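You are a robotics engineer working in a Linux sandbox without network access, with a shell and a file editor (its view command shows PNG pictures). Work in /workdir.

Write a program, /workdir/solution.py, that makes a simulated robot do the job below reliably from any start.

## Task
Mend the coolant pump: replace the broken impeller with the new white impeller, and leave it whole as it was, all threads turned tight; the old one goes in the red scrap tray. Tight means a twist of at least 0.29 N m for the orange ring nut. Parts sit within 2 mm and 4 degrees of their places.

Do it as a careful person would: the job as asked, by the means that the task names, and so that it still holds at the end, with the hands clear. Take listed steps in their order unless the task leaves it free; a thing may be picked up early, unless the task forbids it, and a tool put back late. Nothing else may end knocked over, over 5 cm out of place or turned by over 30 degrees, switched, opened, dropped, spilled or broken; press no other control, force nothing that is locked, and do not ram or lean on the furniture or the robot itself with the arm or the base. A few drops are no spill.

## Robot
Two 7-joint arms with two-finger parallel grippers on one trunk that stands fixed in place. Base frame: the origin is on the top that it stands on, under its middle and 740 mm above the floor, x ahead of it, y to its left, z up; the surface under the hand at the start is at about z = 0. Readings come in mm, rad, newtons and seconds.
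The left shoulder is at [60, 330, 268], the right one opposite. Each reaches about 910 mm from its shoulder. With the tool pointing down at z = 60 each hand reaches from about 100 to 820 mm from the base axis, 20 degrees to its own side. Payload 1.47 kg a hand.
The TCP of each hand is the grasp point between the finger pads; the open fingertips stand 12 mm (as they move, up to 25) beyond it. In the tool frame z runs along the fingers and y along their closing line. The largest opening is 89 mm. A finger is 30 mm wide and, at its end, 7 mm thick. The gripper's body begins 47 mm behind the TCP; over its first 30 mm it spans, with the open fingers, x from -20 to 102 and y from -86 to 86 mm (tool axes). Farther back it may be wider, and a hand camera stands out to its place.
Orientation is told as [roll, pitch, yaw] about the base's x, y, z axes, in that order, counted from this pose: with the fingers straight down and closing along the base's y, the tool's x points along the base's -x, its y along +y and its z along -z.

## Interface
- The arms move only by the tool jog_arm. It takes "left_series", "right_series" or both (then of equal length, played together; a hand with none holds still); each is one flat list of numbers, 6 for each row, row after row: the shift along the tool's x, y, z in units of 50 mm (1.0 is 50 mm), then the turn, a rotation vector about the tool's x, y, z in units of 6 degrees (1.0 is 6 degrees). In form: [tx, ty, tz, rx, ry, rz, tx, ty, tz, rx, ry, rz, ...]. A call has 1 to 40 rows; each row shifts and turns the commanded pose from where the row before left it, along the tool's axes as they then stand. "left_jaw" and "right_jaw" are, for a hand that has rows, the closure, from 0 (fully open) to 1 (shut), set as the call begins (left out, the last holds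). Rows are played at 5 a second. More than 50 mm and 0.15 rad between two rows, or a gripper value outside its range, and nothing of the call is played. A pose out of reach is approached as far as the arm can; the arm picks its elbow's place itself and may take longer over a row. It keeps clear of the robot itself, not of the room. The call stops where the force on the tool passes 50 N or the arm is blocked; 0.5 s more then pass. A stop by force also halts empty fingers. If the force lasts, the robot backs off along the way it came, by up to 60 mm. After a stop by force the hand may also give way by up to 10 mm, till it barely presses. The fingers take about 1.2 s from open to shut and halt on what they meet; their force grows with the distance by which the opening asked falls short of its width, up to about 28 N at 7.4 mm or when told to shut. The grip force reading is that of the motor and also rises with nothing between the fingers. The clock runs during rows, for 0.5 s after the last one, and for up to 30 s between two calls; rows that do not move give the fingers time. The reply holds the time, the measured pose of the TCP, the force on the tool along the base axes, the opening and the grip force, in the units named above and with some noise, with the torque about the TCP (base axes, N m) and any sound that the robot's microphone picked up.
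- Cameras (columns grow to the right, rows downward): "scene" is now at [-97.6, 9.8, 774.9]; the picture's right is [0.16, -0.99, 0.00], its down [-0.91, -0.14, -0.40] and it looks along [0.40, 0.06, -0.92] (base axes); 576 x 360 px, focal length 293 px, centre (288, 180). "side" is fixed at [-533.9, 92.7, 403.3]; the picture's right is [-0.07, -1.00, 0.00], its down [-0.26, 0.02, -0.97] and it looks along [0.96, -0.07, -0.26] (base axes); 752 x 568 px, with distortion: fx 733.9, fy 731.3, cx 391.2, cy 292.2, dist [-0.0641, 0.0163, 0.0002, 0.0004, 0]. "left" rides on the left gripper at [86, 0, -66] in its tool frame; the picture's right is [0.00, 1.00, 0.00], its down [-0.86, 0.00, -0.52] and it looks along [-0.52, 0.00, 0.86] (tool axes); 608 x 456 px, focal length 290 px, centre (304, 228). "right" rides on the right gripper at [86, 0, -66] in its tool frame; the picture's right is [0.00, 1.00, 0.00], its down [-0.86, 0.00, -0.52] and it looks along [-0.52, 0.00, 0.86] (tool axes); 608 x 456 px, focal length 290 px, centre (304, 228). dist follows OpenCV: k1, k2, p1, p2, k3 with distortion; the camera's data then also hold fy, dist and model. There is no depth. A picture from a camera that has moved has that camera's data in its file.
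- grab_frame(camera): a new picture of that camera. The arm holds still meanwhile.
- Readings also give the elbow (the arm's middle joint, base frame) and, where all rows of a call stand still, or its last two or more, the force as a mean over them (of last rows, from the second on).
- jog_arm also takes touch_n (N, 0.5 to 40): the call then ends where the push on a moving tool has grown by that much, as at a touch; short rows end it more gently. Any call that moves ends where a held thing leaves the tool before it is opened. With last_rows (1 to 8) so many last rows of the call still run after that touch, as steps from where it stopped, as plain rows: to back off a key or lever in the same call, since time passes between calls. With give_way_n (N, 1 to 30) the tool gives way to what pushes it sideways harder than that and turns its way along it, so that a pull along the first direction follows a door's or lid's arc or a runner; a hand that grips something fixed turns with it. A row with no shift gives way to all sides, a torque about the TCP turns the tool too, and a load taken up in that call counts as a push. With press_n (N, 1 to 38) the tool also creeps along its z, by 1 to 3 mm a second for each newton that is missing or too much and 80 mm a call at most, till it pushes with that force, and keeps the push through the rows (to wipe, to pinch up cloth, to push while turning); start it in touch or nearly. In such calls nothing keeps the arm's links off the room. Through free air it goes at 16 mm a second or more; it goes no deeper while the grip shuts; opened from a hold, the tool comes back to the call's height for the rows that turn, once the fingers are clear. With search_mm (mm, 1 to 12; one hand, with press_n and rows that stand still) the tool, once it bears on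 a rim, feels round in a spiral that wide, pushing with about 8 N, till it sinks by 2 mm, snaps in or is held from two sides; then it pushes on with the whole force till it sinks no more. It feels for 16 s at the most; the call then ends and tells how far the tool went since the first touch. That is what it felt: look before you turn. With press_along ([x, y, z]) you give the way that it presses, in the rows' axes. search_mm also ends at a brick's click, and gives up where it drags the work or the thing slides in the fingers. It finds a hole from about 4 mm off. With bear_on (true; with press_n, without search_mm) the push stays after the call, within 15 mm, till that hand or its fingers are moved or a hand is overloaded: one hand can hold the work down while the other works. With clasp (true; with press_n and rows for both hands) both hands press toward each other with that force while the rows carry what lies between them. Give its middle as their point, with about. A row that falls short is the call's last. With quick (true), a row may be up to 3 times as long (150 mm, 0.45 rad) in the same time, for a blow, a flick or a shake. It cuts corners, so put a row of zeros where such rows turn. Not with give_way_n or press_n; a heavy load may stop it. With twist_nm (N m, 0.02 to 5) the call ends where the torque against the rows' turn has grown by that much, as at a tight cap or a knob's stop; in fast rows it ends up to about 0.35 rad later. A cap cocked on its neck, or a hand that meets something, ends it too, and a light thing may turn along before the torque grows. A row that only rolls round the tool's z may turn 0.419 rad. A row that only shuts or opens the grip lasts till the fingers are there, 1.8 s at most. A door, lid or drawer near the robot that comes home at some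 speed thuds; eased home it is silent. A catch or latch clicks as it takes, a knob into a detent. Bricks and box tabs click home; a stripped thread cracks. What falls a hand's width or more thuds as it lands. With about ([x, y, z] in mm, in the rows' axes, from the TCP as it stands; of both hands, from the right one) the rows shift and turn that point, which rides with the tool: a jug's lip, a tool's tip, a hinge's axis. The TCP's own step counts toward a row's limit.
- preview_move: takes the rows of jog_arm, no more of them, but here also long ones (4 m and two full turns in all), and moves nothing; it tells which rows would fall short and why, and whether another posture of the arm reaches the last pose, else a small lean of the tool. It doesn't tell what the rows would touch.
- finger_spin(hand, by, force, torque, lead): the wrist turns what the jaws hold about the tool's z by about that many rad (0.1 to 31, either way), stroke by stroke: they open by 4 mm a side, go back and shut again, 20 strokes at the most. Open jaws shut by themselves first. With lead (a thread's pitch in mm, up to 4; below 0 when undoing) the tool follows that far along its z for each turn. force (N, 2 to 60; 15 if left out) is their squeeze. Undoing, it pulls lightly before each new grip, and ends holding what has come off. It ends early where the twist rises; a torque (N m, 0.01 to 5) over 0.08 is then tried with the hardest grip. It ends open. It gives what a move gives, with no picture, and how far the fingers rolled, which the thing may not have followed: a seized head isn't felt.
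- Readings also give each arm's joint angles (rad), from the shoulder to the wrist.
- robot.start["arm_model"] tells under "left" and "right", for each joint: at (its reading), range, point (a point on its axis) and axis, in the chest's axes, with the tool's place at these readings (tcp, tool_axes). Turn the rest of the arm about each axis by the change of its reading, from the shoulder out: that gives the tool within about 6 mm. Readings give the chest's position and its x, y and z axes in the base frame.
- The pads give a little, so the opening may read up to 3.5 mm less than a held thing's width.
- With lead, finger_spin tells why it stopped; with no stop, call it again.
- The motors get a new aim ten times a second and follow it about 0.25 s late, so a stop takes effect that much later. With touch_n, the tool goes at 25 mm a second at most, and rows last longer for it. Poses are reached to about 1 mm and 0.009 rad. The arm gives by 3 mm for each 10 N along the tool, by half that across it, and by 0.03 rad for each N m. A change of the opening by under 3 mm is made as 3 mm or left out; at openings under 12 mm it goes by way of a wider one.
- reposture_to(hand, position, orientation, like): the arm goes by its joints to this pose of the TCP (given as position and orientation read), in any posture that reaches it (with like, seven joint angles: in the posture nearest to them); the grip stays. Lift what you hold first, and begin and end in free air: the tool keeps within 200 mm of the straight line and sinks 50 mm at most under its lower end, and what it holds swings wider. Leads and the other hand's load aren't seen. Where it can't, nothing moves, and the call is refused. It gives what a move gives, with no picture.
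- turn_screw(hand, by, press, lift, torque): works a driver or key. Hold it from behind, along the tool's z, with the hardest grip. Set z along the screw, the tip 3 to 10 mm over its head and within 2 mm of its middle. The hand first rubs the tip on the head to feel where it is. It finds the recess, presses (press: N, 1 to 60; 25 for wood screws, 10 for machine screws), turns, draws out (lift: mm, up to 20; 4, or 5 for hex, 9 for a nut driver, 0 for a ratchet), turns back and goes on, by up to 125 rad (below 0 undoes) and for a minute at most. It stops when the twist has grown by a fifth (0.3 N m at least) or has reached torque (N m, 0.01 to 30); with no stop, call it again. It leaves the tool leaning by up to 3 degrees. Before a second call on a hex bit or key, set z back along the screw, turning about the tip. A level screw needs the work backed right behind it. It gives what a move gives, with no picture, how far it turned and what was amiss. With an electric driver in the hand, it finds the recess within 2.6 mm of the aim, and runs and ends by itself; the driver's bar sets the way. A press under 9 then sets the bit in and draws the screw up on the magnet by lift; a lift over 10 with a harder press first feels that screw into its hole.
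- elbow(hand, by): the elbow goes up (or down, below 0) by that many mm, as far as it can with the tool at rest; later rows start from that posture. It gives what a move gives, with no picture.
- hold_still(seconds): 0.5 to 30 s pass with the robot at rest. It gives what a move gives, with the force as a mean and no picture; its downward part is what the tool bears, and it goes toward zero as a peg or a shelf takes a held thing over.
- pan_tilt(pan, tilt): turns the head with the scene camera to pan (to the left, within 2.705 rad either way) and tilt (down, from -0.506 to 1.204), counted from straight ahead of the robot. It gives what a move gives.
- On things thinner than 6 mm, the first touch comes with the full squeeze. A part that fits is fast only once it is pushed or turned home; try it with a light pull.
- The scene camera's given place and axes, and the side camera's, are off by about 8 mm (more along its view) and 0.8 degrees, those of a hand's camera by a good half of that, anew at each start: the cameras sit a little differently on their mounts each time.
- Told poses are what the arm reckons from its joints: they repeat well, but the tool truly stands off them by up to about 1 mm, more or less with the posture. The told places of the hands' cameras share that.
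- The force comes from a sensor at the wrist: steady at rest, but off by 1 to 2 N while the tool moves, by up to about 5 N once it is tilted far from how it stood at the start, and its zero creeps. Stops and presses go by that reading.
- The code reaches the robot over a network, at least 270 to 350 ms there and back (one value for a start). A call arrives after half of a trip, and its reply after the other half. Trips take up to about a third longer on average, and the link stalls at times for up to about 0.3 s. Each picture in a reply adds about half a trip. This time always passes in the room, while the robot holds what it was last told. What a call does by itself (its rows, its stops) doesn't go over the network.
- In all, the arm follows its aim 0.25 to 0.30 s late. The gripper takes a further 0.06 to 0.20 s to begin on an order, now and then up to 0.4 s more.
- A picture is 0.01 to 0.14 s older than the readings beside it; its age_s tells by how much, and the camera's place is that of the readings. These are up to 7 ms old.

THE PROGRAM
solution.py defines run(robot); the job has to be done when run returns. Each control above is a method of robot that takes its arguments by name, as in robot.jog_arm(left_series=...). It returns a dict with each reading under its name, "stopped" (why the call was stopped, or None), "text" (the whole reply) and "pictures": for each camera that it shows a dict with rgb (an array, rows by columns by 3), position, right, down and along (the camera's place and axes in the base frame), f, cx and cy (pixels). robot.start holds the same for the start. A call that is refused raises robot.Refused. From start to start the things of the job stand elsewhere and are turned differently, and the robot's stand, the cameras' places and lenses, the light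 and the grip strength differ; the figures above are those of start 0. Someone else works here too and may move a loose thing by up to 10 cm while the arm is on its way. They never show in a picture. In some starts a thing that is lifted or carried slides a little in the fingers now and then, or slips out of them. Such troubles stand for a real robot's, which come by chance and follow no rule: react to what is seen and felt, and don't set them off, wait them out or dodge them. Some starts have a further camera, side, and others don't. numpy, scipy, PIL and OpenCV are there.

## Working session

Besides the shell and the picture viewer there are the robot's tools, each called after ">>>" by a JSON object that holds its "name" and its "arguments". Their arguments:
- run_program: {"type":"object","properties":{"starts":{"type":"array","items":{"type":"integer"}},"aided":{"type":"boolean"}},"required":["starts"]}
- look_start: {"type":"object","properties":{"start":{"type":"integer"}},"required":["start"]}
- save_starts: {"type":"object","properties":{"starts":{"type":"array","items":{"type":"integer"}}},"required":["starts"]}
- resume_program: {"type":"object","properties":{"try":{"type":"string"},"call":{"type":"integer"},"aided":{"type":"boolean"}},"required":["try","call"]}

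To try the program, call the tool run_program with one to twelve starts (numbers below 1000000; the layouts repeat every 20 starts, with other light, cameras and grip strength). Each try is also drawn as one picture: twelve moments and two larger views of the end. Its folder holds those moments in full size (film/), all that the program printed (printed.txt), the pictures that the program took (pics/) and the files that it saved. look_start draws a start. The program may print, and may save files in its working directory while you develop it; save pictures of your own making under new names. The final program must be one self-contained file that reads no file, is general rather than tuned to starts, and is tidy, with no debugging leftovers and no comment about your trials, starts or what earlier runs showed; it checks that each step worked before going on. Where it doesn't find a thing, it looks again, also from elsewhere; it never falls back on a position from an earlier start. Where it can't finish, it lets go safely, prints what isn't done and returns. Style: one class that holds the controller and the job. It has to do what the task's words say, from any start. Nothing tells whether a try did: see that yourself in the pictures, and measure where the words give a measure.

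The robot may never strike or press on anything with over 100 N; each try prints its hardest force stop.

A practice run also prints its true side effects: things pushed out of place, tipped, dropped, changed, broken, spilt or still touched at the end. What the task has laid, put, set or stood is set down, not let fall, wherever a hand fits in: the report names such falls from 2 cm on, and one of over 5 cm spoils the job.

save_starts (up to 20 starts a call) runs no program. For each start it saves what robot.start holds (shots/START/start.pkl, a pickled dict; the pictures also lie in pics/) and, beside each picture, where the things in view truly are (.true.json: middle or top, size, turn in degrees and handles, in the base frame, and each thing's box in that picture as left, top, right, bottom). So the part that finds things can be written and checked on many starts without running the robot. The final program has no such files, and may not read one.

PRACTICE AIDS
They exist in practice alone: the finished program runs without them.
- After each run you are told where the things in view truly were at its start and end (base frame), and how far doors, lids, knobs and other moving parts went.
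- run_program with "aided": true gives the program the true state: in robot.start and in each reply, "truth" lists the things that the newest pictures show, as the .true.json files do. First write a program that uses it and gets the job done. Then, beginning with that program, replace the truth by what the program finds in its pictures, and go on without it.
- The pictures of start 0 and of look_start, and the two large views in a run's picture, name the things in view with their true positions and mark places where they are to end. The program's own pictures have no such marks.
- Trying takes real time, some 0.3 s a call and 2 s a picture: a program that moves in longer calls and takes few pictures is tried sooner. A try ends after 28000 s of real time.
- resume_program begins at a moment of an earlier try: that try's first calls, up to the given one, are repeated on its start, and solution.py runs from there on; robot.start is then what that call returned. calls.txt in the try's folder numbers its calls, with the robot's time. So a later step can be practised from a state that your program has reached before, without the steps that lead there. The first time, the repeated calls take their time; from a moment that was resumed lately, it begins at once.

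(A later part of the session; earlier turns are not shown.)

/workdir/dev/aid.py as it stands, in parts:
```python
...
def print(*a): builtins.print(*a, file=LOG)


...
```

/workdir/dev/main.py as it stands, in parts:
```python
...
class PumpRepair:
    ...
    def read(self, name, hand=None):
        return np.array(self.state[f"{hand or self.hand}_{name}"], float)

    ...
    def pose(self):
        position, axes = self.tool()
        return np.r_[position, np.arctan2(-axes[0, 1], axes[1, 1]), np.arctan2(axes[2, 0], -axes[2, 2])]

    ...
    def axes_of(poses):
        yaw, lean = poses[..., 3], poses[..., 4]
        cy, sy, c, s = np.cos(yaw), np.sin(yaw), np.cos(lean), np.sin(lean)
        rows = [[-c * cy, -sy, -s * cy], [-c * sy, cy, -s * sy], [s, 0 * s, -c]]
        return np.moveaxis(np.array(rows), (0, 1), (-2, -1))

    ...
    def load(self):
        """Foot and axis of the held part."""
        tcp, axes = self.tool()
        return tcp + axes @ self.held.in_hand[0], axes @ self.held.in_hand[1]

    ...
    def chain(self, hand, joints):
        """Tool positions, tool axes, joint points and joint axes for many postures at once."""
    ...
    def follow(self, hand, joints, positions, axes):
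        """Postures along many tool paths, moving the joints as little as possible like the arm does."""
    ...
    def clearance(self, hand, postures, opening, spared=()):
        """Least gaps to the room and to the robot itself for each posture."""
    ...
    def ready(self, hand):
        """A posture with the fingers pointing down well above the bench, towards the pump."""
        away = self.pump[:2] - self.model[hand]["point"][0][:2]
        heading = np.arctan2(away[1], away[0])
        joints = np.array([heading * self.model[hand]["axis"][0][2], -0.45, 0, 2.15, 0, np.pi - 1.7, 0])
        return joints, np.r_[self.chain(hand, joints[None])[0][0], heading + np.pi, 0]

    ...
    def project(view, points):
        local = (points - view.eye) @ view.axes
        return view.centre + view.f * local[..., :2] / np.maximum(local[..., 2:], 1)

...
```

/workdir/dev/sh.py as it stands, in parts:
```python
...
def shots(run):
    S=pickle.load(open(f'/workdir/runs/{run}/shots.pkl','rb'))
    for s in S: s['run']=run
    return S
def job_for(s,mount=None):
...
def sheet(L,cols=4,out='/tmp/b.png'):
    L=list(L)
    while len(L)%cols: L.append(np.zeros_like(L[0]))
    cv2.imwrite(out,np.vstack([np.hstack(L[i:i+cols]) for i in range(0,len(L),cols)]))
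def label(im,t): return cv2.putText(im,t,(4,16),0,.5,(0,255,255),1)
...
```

View /tmp/b.png

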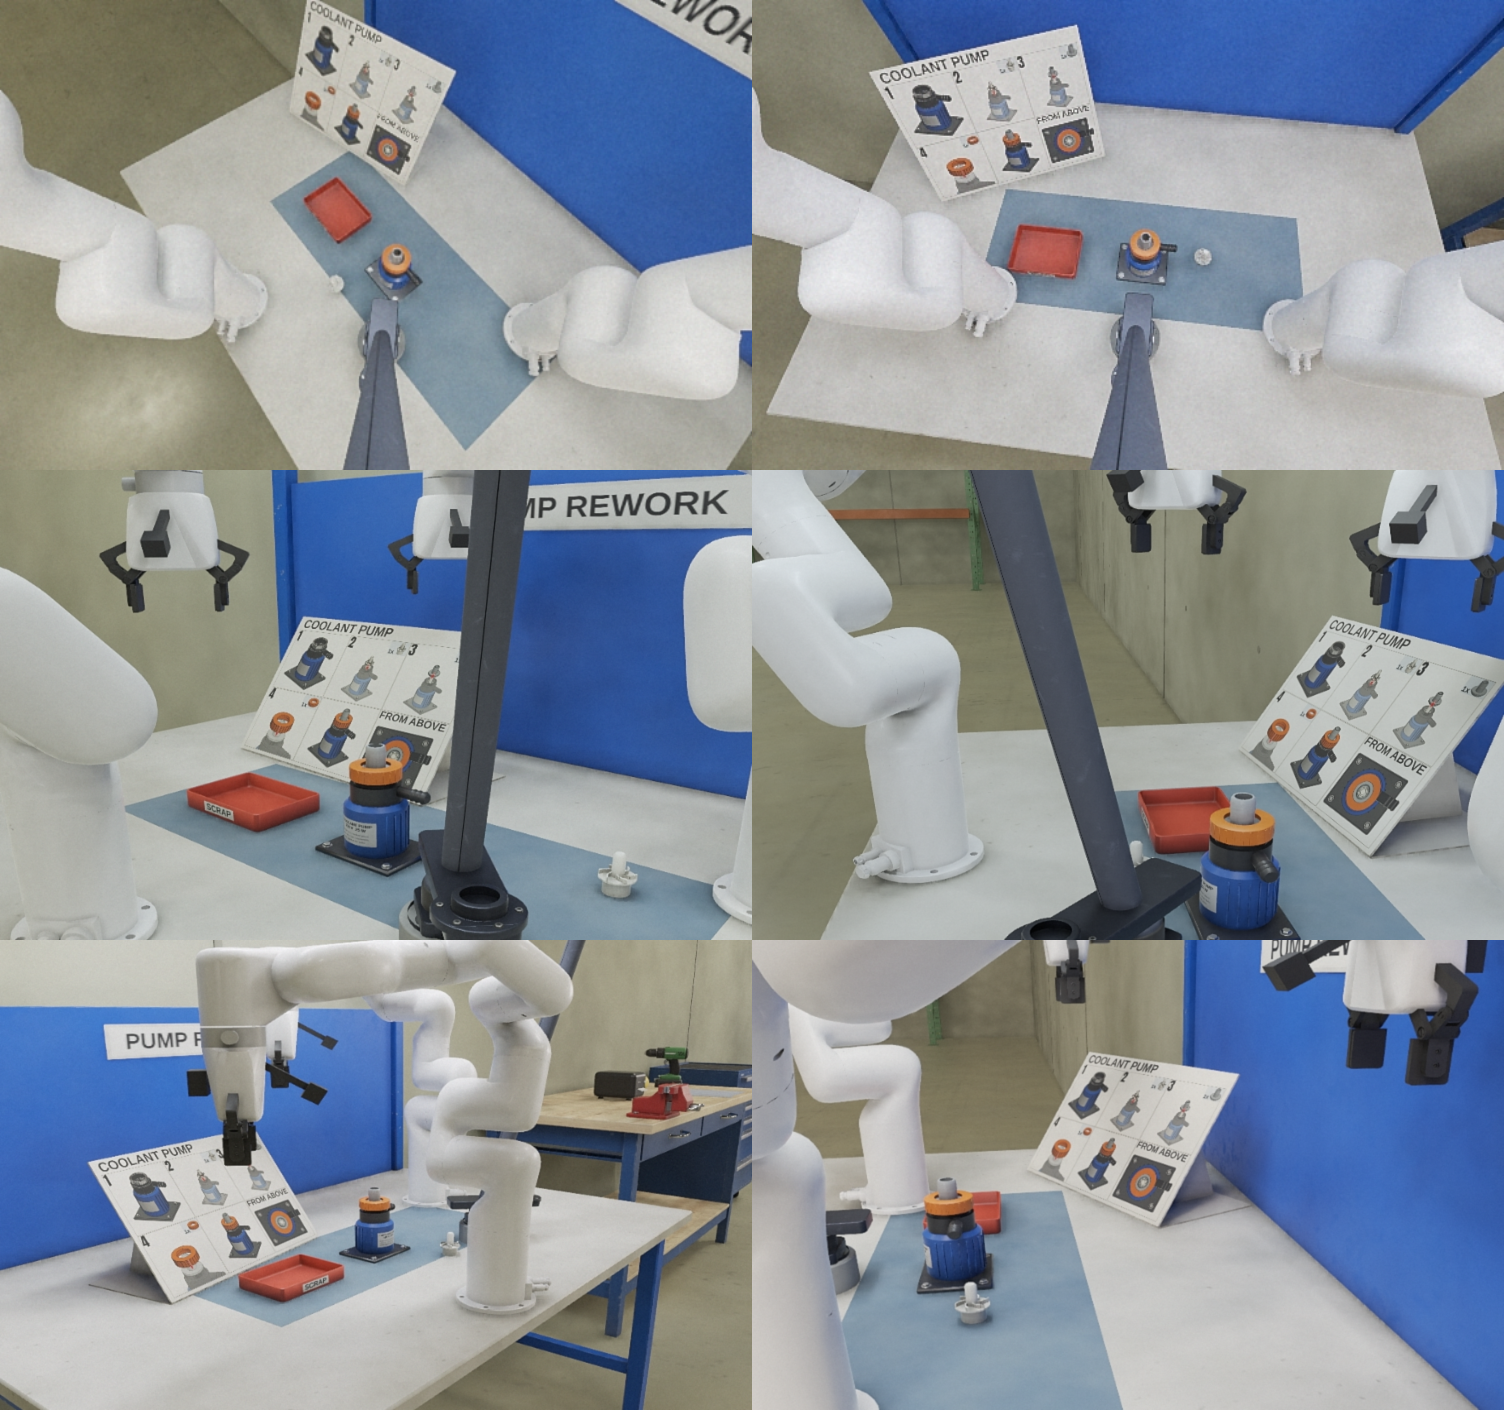

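```bash
cd /workdir; grep -v "hardest press" runs/021_start35/log.txt | sed -n '/INJECTED DROP mix broken/,+26p' | cut -c1-210; echo ......; grep -v "hardest press\|stops so far: .$" runs/021_start38/log.txt | tail -42 | cut -c1-210
```

```text
#111 t=198 INJECTED DROP mix broken impeller [173.2 171.6 222.9   0.3   0.1]
   #112 jog_arm: heard: thud
Mishap: (let go on purpose).
#114 t=202 == STEP find the broken impeller
#116 t=208 travel right [169. 159. 280.] [-102.    0.] cpu 0.2
#117 t=208 scan broken impeller [0.48] mid [206. 188.  24.] tilt 75/75 err [-0.3 -2.6  0.1]
#119 t=215 travel right [282. 188. 170.] [-102.    0.] cpu 0.3
#120 t=215 scan broken impeller [0.59] mid [206. 189.  24.] tilt 75/75 err [-0.1 -1.7  0.1]
#120 t=215 == STEP bring the broken impeller to the tray
#122 t=224 travel right [216. 159.  36.] [-72.  43.] cpu 0.3
#123 t=224 spot broken impeller [0.76] mid [206. 189.  24.] tilt 75/75 err [-0.3 -1.6 -0.3]
#126 t=229 spot broken impeller [0.79] mid [205. 190.  23.] tilt 75/75 err [-0.6 -1.2 -0.6]
Mishap: the fingers missed the broken impeller.
#131 t=241 == STEP bring the new impeller to the pump
#131 t=241 best hand left 
   #134 reposture_to t=250.5 right p=[475.9, -208.4, 871.0]
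   #135 reposture_to t=252.9 left p=[154.7, -1.6, 340.0]
#137 t=255 travel left [169. -51. 215.] [106.   0.] cpu 0.2
#147 t=266 mount [-0.43 -1.36 -0.45] [ 0.85 -1.21 -0.56] pump [169.48 -50.52   0.  ] [291.0, 134.0, 9.0]
#149 t=275 travel left [ 181. -161.   66.] [-255.  -15.] cpu 0.6
#150 t=275 spot new impeller [0.77] mid [ 182. -162.   26.] tilt 0/0 err [ 1.4 -1.  -0.5]
#153 t=279 spot new impeller [0.72] mid [ 182. -162.   26.] tilt 0/0 err [ 1.4 -0.5 -0.6]
#155 t=282 closed new impeller 12.7 [18.03 -0.   64.19] F [-0.1 -0.1  0.5]
#159 t=289 travel left [171. -50. 151.] [105. -15.] cpu 0.1
#162 t=291 load new impeller [0.7, 0.7, 0.69] slid [-0.2 -0.1  0.1] mid [170. -51. 167.] tilt 0/0 err [ 0.2  0.3 -0.5]
   #167 jog_arm: the left tool went since the first touch: [-0.7, 1.1, -18.0] / stopped in row 2 (left hand): it sank and bears again, or is held from two sides; the commanded pose is now the measured one
#167 t=302 lowered high -0.6 F [-0.8  0.   1.1]
......
#146 t=279 lowered high -0.0 F [0.4 0.3 0.2]
#149 t=283 spot new impeller [0.71] mid [171. -50. 111.] tilt 0/0 err [ 1.2 -0.1 -0.2]
#149 t=283 == STEP bring the inlet cover to the pump
#149 t=283 best hand left 
   #152 reposture_to t=291.7 right p=[475.3, -209.2, 871.2]
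   #153 reposture_to t=294.2 left p=[156.1, -1.3, 340.1]
#155 t=297 travel left [171. -50. 215.] [106.   0.] cpu 0.2
#165 t=308 mount [-2.36 -1.5  -9.33] [ 3.55 -3.9  -1.53] pump [170.71 -50.21   0.  ] [288.0, 171.0, 9.0]
   #167 jog_arm: stops so far: 1 / stopped in row 11 (left hand): the arm was blocked (arm near the robot's body); the commanded pose is now the measured one
Mishap: the arm was held up: stopped in row 11 (left hand): the arm was blocked (arm near the robot's body); the commanded pose is now the measured one.
#167 t=314 == STEP bring the inlet cover to the pump
   #168 preview_move: left hand would fall short: row 16, 17, 18 (row 16: the arm would meet the robot's body; short by 8.0 mm and 0.0 rad; no clear posture reaches the last pose from here)
   #169 preview_move: left hand would fall short: row 16, 17, 18 (row 16: the arm would meet the robot's body; short by 8.0 mm and 0.0 rad; no clear posture reaches the last pose from here)
#169 t=314 travel left NONE cpu 0.2
Mishap: there is no clear way to the inlet cover.
   #170 preview_move: left hand would fall short: row 1 (row 1: the arm would meet the other arm; short by 82.0 mm and 0.0 rad; another posture of the arm reaches the last pose)
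   #173 reposture_to t=325.1 left p=[156.0, -1.5, 340.6]
#173 t=325 == STEP bring the inlet cover to the pump
   #174 preview_move: left hand would fall short: row 16, 17, 18 (row 16: the arm would meet the robot's body; short by 8.0 mm and 0.0 rad; no clear posture reaches the last pose from here; it does with the too
   #175 preview_move: left hand would fall short: row 15, 16, 17, 18 (row 15: the arm would meet the other arm; short by 96.0 mm and 0.0 rad; no clear posture reaches the last pose from here; it does with the t
#175 t=325 travel left NONE cpu 0.5
Mishap: there is no clear way to the inlet cover.
#175 t=325 == STEP bring the inlet cover to the pump
   #176 preview_move: left hand would fall short: row 16, 17, 18 (row 16: the arm would meet the robot's body; short by 8.0 mm and 0.0 rad; no clear posture reaches the last pose from here; it does with the too
   #177 preview_move: left hand would fall short: row 15, 16, 17, 18 (row 15: the arm would meet the other arm; short by 96.0 mm and 0.0 rad; no clear posture reaches the last pose from here; it does with the t
#177 t=325 travel left NONE cpu 0.7
Mishap: there is no clear way to the inlet cover.
   #178 reposture_to t=334.8 left p=[156.0, -1.7, 340.5]
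#178 t=335 == STEP bring the inlet cover to the pump
   #179 preview_move: left hand would fall short: row 16, 17, 18 (row 16: the arm would meet the robot's body; short by 8.0 mm and 0.0 rad; no clear posture reaches the last pose from here; it does with the too
   #180 preview_move: left hand would fall short: row 15, 16, 17, 18 (row 15: the arm would meet the other arm; short by 96.0 mm and 0.0 rad; no clear posture reaches the last pose from here; it does with the t
#180 t=335 travel left NONE cpu 0.5
Mishap: there is no clear way to the inlet cover.
#180 t=335 == STEP bring the inlet cover to the pump
   #181 preview_move: left hand would fall short: row 16, 17, 18 (row 16: the arm would meet the robot's body; short by 8.0 mm and 0.0 rad; no clear posture reaches the last pose from here; it does with the too
   #182 preview_move: left hand would fall short: row 15, 16, 17, 18 (row 15: the arm would meet the other arm; short by 96.0 mm and 0.0 rad; no clear posture reaches the last pose from here; it does with the t
#182 t=335 travel left NONE cpu 0.6
Mishap: there is no clear way to the inlet cover.
#182 t=335 == STEP bring the inlet cover to the pump
   #183 reposture_to t=345.4 left p=[474.9, 210.1, 871.4]
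Could not bring the inlet cover to the pump. Not done: the inlet cover is not set in the pump; the ring nut is not set in the pump; the ring nut is not tightened.
cpu 57.25673703
```

```bash
cd /workdir; grep -c "right p=" runs/015_start*/log.txt runs/019_start*/log.txt | tr '\n' ' '; echo; grep -h " elbow t" runs/015_start*/log.txt | wc -l; grep -n "stopped\|leant" runs/021_start24/log.txt | grep -v "as much" | cut -c1-260 | tail -12; tail -12 runs/021_start24/calls.txt | cut -c1-300
```

```text
runs/015_start0/log.txt:1 runs/015_start1/log.txt:1 runs/015_start10/log.txt:1 runs/015_start11/log.txt:1 runs/015_start12/log.txt:1 runs/015_start2/log.txt:1 runs/015_start3/log.txt:3 runs/015_start4/log.txt:1 runs/015_start5/log.txt:1 runs/015_start6/log.txt:1 runs/015_start7/log.txt:1 runs/015_start9/log.txt:4 runs/019_start0/log.txt:1 runs/019_start1/log.txt:25 runs/019_start10/log.txt:5 runs/019_start13/log.txt:1 runs/019_start15/log.txt:4 runs/019_start16/log.txt:1 runs/019_start19/log.txt:6 runs/019_start2/log.txt:1 runs/019_start3/log.txt:4 runs/019_start4/log.txt:3 runs/019_start5/log.txt:1 runs/019_start8/log.txt:5 
1
124:   #273 elbow: right hand out of reach, approached as far as the arm can: row 1 / the right upper arm leant on something, up to 46 N / stops so far: 1 / stopped (right hand): the arm was blocked; the commanded pose 
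135:   #282 jog_arm: the right forearm leant on something, up to 51 N / hardest press of base, trunk or arm so far: 50 N / stops so far: 2 / stopped in row 5 (right hand): the arm was blocked (forearm on something outside
136:Mishap: the arm was held up: stopped in row 5 (right hand): the arm was blocked (forearm on something outside); the commanded pose is now the measured one.
283:   #410 jog_arm: the right forearm leant on something, up to 50 N / hardest press of base, trunk or arm so far: 50 N / stops so far: 3 / stopped in row 6 (right hand): the arm was blocked; the commanded pose is now th
284:Mishap: the arm was held up: stopped in row 6 (right hand): the arm was blocked; the commanded pose is now the measured one.
482:   #585 jog_arm: the right forearm leant on something, up to 12 N / hardest press of base, trunk or arm so far: 50 N / stops so far: 3
486:   #587 elbow: the right forearm leant on something, up to 9 N / hardest press of base, trunk or arm so far: 50 N / stops so far: 3
625:   #712 reposture_to: hardest press of base, trunk or arm so far: 50 N / stops so far: 4, the hardest at 80 N / stopped (right hand): the force on the tool passed its limit at 80 N (the readings are from after the stop); t
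626:Mishap: the arm was held up: stopped (right hand): the force on the tool passed its limit at 80 N (the readings are from after the stop); the commanded pose is now the measured one.
629:   #713 reposture_to: hardest press of base, trunk or arm so far: 50 N / stops so far: 5, the hardest at 80 N / stopped (right hand): the force on the tool passed its limit at 50 N (the readings are from after the stop); t
630:Mishap: the arm was held up: stopped (right hand): the force on the tool passed its limit at 50 N (the readings are from after the stop); the commanded pose is now the measured one.
702 1891.2 s grab_frame
703 1894.6 s preview_move
704 1900.5 s jog_arm
705 1900.8 s grab_frame
706 1904.7 s preview_move
707 1909.8 s jog_arm
708 1910.1 s grab_frame
709 1914.4 s elbow
710 1914.9 s preview_move
711 1916.8 s jog_arm
712 1918.5 s reposture_to
713 1919.9 s reposture_to
```

```bash
cd /workdir; sed -n '618,632p' runs/021_start24/log.txt | cut -c1-200; cat > /tmp/v20.py <<'E'
import sys,time; sys.path.insert(0,'/workdir/dev')
from sh import *
def gaps(j,hand,a,b):
    P=a+np.linspace(0,1,25)[:,None]*(b-a); room,own=j.clearance(hand,P,89); return room.min().round(),own.min().round(),j.chain(hand,P)[0][room.argmin()].round()
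for run,k in (('021_start24',4),('021_start38',18),('021_start35',15),('019_start1',1)):
  S=shots(run); out=[]
  for s in S:
    if s['camera']=='scene' or s['held']: continue
    j,v=job_for(s); j.model=pickle.load(open(f"/workdir/shots/{k}/start.pkl",'rb'))['arm_model']; h=j.hand
    q=j.read('joint angles'); p=j.pose(); up=p+np.outer(np.linspace(0,1,5),(0,0,max(340-p[2],0),0,0))
    q=j.follow(h,q,up[None,:,:3],j.axes_of(up)[None])[0,-1]
    a=gaps(j,h,q,M.UPRIGHT); b=gaps(j,h,q,j.ready(h)[0])
    if min(a[:2]+b[:2])<25 or s['n']>690: print(run,s['n'],h,p[:3].round(),'park',a,'ready',b)
  for h in M.HANDS: print(run,h,'ready->park',gaps(j,h,j.ready(h)[0],M.UPRIGHT))
E
python /tmp/v20.py | cut -c1-200 | tail -50
```

```text
#707 t=1910 travel right [ 156. -469.  280.] [124.   0.] cpu 0.3
#708 t=1910 scan ring nut [] none; true ([-1625.0, -856.0, -731.0], 180)
   #709 elbow t=1914.4 right p=[154.7, -469.0, 277.4]
   #709 elbow: right hand out of reach, approached as far as the arm can: row 1 / hardest press of base, trunk or arm so far: 50 N / stops so far: 3
#709 t=1914 travel right NONE cpu 0.2
   #711 jog_arm: hardest press of base, trunk or arm so far: 50 N / stops so far: 3
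   #712 reposture_to t=1918.5 right p=[223.5, -465.7, 386.7]
   #712 reposture_to: hardest press of base, trunk or arm so far: 50 N / stops so far: 4, the hardest at 80 N / stopped (right hand): the force on the tool passed its limit at 80 N (the readings are f
Mishap: the arm was held up: stopped (right hand): the force on the tool passed its limit at 80 N (the readings are from after the stop); the commanded pose is now the measured one.
#712 t=1918 == STEP find the ring nut
   #713 reposture_to t=1919.9 right p=[232.3, -462.5, 400.4]
   #713 reposture_to: hardest press of base, trunk or arm so far: 50 N / stops so far: 5, the hardest at 80 N / stopped (right hand): the force on the tool passed its limit at 50 N (the readings are f
Mishap: the arm was held up: stopped (right hand): the force on the tool passed its limit at 50 N (the readings are from after the stop); the commanded pose is now the measured one.
Could not find the ring nut. Not done: the ring nut is not set in the pump; the ring nut is not tightened.
cpu 678.072767343
019_start1 207 right [192. -46. 280.] park (np.float64(-48.0), np.float64(-38.0), array([ 266., -651.,  731.])) ready (np.float64(9.0), np.float64(-28.0), array([ 232., -464.,  446.]))
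019_start1 210 right [-213.  158.  239.] park (np.float64(-48.0), np.float64(-62.0), array([ 236., -731.,  764.])) ready (np.float64(-34.0), np.float64(-63.0), array([ 204., -618.,  546.]))
019_start1 214 right [ 66. -45. 279.] park (np.float64(-72.0), np.float64(-46.0), array([ 127., -881.,  473.])) ready (np.float64(-72.0), np.float64(-47.0), array([ 154., -620.,  162.]))
019_start1 217 right [312. -74. 280.] park (np.float64(-72.0), np.float64(-52.0), array([ 343., -813.,  627.])) ready (np.float64(-72.0), np.float64(-83.0), array([ 175., -663.,  209.]))
019_start1 220 right [ 70.  45. 280.] park (np.float64(-72.0), np.float64(-51.0), array([ 231., -868.,  568.])) ready (np.float64(-72.0), np.float64(-46.0), array([ 185., -667.,  210.]))
019_start1 223 right [-176. -130.  170.] park (np.float64(-72.0), np.float64(73.0), array([  27., -839.,  370.])) ready (np.float64(-72.0), np.float64(73.0), array([ 132., -595.,  149.]))
019_start1 226 right [-180.   44.  280.] park (np.float64(-72.0), np.float64(22.0), array([ 100., -889.,  466.])) ready (np.float64(-72.0), np.float64(22.0), array([ 135., -682.,  189.]))
019_start1 230 right [ -62. -139.  170.] park (np.float64(-72.0), np.float64(26.0), array([  91., -849.,  391.])) ready (np.float64(-72.0), np.float64(26.0), array([  99., -576.,  140.]))
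019_start1 238 left [-53. 171. 280.] park (np.float64(206.0), np.float64(-2.0), array([-53., 171., 340.])) ready (np.float64(206.0), np.float64(-36.0), array([-53., 171., 340.]))
019_start1 241 left [-55. 171. 280.] park (np.float64(206.0), np.float64(-3.0), array([-55., 171., 340.])) ready (np.float64(206.0), np.float64(-36.0), array([-55., 171., 340.]))
019_start1 252 left [ 72. -44. 280.] park (np.float64(206.0), np.float64(24.0), array([ 72., -44., 340.])) ready (np.float64(206.0), np.float64(24.0), array([ 72., -44., 340.]))
019_start1 255 left [-24. 159. 280.] park (np.float64(206.0), np.float64(22.0), array([-24., 159., 340.])) ready (np.float64(206.0), np.float64(9.0), array([-24., 159., 340.]))
019_start1 267 left [ -18. -167.  280.] park (np.float64(206.0), np.float64(14.0), array([ -18., -167.,  340.])) ready (np.float64(206.0), np.float64(14.0), array([ -18., -167.,  340.]))
019_start1 275 left [ -19. -165.  280.] park (np.float64(206.0), np.float64(14.0), array([ -19., -165.,  340.])) ready (np.float64(206.0), np.float64(14.0), array([ -19., -165.,  340.]))
019_start1 281 left [-363.  221.  280.] park (np.float64(206.0), np.float64(41.0), array([-363.,  221.,  340.])) ready (np.float64(206.0), np.float64(-22.0), array([-363.,  221.,  340.]))
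019_start1 308 left [-246.  -70.  170.] park (np.float64(206.0), np.float64(-32.0), array([-246.,  -70.,  340.])) ready (np.float64(206.0), np.float64(-65.0), array([-246.,  -70.,  340.]))
019_start1 311 left [-150.   76.  280.] park (np.float64(206.0), np.float64(-31.0), array([-150.,   76.,  340.])) ready (np.float64(206.0), np.float64(-41.0), array([-150.,   76.,  340.]))
019_start1 315 left [-151.   77.  280.] park (np.float64(206.0), np.float64(-65.0), array([-151.,   77.,  340.])) ready (np.float64(206.0), np.float64(-54.0), array([-151.,   77.,  340.]))
019_start1 318 left [-180.  105.  280.] park (np.float64(206.0), np.float64(-54.0), array([-180.,  105.,  340.])) ready (np.float64(206.0), np.float64(-56.0), array([-180.,  105.,  340.]))
019_start1 331 left [-151.  346.  277.] park (np.float64(206.0), np.float64(100.0), array([-151.,  346.,  340.])) ready (np.float64(206.0), np.float64(-21.0), array([-151.,  346.,  340.]))
019_start1 339 left [  41. -194.  280.] park (np.float64(199.0), np.float64(22.0), array([ 331., -137.,  618.])) ready (np.float64(206.0), np.float64(22.0), array([  41., -194.,  340.]))
019_start1 342 left [  4. 562. 278.] park (np.float64(204.0), np.float64(111.0), array([  5., 562., 340.])) ready (np.float64(204.0), np.float64(-44.0), array([  5., 562., 340.]))
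019_start1 349 right [ 95.  83. 280.] park (np.float64(13.0), np.float64(65.0), array([ 475., -210.,  871.])) ready (np.float64(150.0), np.float64(65.0), array([160.,   1., 341.]))
019_start1 352 right [-175. -156.  170.] park (np.float64(13.0), np.float64(25.0), array([ 475., -210.,  871.])) ready (np.float64(146.0), np.float64(-11.0), array([ 87., -28., 382.]))
019_start1 355 right [-134.  213.  170.] park (np.float64(13.0), np.float64(-53.0), array([ 475., -210.,  871.])) ready (np.float64(150.0), np.float64(-90.0), array([160.,   1., 341.]))
019_start1 365 right [-270. -254.  281.] park (np.float64(13.0), np.float64(106.0), array([ 475., -210.,  871.])) ready (np.float64(139.0), np.float64(9.0), array([ 10., -70., 429.]))
019_start1 369 right [-265.   -7.  281.] park (np.float64(13.0), np.float64(-79.0), array([ 475., -210.,  871.])) ready (np.float64(150.0), np.float64(-73.0), array([160.,   1., 341.]))
019_start1 373 right [ 396. -219.  280.] park (np.float64(-13.0), np.float64(169.0), array([ 505., -177.,  617.])) ready (np.float64(57.0), np.float64(100.0), array([ 395., -219.,  340.]))
019_start1 376 right [ 162. -404.  279.] park (np.float64(-22.0), np.float64(62.0), array([ 413., -300.,  653.])) ready (np.float64(66.0), np.float64(62.0), array([ 162., -404.,  340.]))
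019_start1 380 right [ 299. -345.  281.] park (np.float64(-34.0), np.float64(140.0), array([ 466., -275.,  605.])) ready (np.float64(53.0), np.float64(100.0), array([ 299., -345.,  340.]))
019_start1 384 right [-444. -201.  276.] park (np.float64(13.0), np.float64(141.0), array([ 475., -210.,  871.])) ready (np.float64(149.0), np.float64(-33.0), array([126.,  -4., 389.]))
019_start1 388 right [-172. -588.  278.] park (np.float64(13.0), np.float64(-58.0), array([ 475., -210.,  871.])) ready (np.float64(150.0), np.float64(-85.0), array([160.,   1., 341.]))
019_start1 391 right [283.  74. 284.] park (np.float64(13.0), np.float64(100.0), array([ 475., -210.,  871.])) ready (np.float64(79.0), np.float64(45.0), array([283.,  74., 340.]))
019_start1 395 right [126. -21. 280.] park (np.float64(13.0), np.float64(93.0), array([ 475., -210.,  871.])) ready (np.float64(44.0), np.float64(23.0), array([126., -21., 340.]))
019_start1 398 right [ 95.  52. 279.] park (np.float64(13.0), np.float64(59.0), array([ 475., -210.,  871.])) ready (np.float64(94.0), np.float64(35.0), array([ 95.,  51., 340.]))
019_start1 401 right [-174. -169.  241.] park (np.float64(13.0), np.float64(-73.0), array([ 475., -210.,  871.])) ready (np.float64(112.0), np.float64(-70.0), array([  4., -21., 173.]))
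019_start1 404 right [107.  63. 170.] park (np.float64(13.0), np.float64(-2.0), array([ 475., -210.,  871.])) ready (np.float64(76.0), np.float64(-26.0), array([ 81.,  -9., 181.]))
019_start1 408 right [ 96.  51. 280.] park (np.float64(13.0), np.float64(59.0), array([ 475., -210.,  871.])) ready (np.float64(104.0), np.float64(8.0), array([ 96.,  51., 340.]))
019_start1 411 right [ 70.  45. 280.] park (np.float64(13.0), np.float64(36.0), array([ 475., -210.,  871.])) ready (np.float64(106.0), np.float64(-11.0), array([ 70.,  45., 340.]))
019_start1 414 right [ 35. 129. 279.] park (np.float64(13.0), np.float64(34.0), array([ 475., -210.,  871.])) ready (np.float64(150.0), np.float64(34.0), array([160.,   1., 341.]))
019_start1 417 right [  0. -92. 240.] park (np.float64(13.0), np.float64(-56.0), array([ 475., -210.,  871.])) ready (np.float64(44.0), np.float64(-81.0), array([ 76., -39., 173.]))
019_start1 426 right [ 36. 129. 281.] park (np.float64(13.0), np.float64(37.0), array([ 475., -210.,  871.])) ready (np.float64(150.0), np.float64(38.0), array([160.,   1., 341.]))
019_start1 429 right [366. 165. 280.] park (np.float64(13.0), np.float64(161.0), array([ 475., -210.,  871.])) ready (np.float64(150.0), np.float64(100.0), array([160.,   1., 341.]))
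019_start1 432 right [ -54. -172.  282.] park (np.float64(13.0), np.float64(42.0), array([ 475., -210.,  871.])) ready (np.float64(143.0), np.float64(41.0), array([107., -54., 375.]))
019_start1 436 right [-180.  -75.  281.] park (np.float64(13.0), np.float64(-42.0), array([ 475., -210.,  871.])) ready (np.float64(150.0), np.float64(-47.0), array([160.,   1., 341.]))
019_start1 439 right [-181.  -75.  281.] park (np.float64(13.0), np.float64(-43.0), array([ 475., -210.,  871.])) ready (np.float64(150.0), np.float64(-47.0), array([160.,   1., 341.]))
019_start1 449 left [-90. 256. 280.] park (np.float64(206.0), np.float64(25.0), array([-89., 256., 340.])) ready (np.float64(206.0), np.float64(-18.0), array([-89., 256., 340.]))
019_start1 469 left [-205.  162.  278.] park (np.float64(206.0), np.float64(-17.0), array([-205.,  162.,  340.])) ready (np.float64(206.0), np.float64(-42.0), array([-205.,  162.,  340.]))
019_start1 left ready->park (np.float64(206.0), np.float64(92.0), array([153.,  -3., 340.]))
019_start1 right ready->park (np.float64(13.0), np.float64(100.0), array([ 475., -210.,  871.]))
```

```bash
cd /workdir; python - <<'E'
import sys; sys.path.insert(0,'dev')
from sh import *
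S=shots('021_start35'); L=[]
for s in S:
    if s['n'] in (117,120,123,126):
        j,v=job_for(s); im=(255*(v.rgb[:,:,::-1]/255.)**.8).astype(np.uint8).copy()
        for b in j.fixtures['tray']:
            d=np.array([-np.sin(b[2]),np.cos(b[2])])*b[4]
            p=j.project(v,np.array([[*(b[:2]+d),30],[*(b[:2]-d),30]])); cv2.line(im,tuple(np.int32(p[0]).tolist()),tuple(np.int32(p[1]).tolist()),(0,255,0),1)
        L.append(label(im,str(s['n']))); print(s['n'],j.pose(),j.tray,j.tray_angle,s['truth'].get('red scrap tray',{}).get('centre'),s['truth'].get('red scrap tray',{}).get('yaw'))
sheet(L,2)
E
grep -n "^12[5-9]\|^13[01] " runs/021_start35/calls.txt
```

```text
117 [170.1  159.7  280.6   -1.78   0.  ] [170.45 171.67   0.  ] 1.5707963267948966 [173.0, 170.0, 15.0] -90.0
120 [281.6  187.9  169.3   -1.78  -0.  ] [170.45 171.67   0.  ] 1.5707963267948966 [173.0, 170.0, 15.0] -90.0
123 [216.2  158.4  100.1   -1.25   0.75] [170.45 171.67   0.  ] 1.5707963267948966 [173.0, 170.0, 15.0] -90.0
126 [216.9  159.4   35.8   -1.22   0.74] [170.45 171.67   0.  ] 1.5707963267948966 [173.0, 170.0, 15.0] -90.0
125:125 229.4 s jog_arm
126:126 229.8 s grab_frame
127:127 231.1 s jog_arm
128:128 236.9 s jog_arm
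129:129 238.6 s jog_arm
130:130 238.9 s preview_move
131:131 240.9 s jog_arm
```

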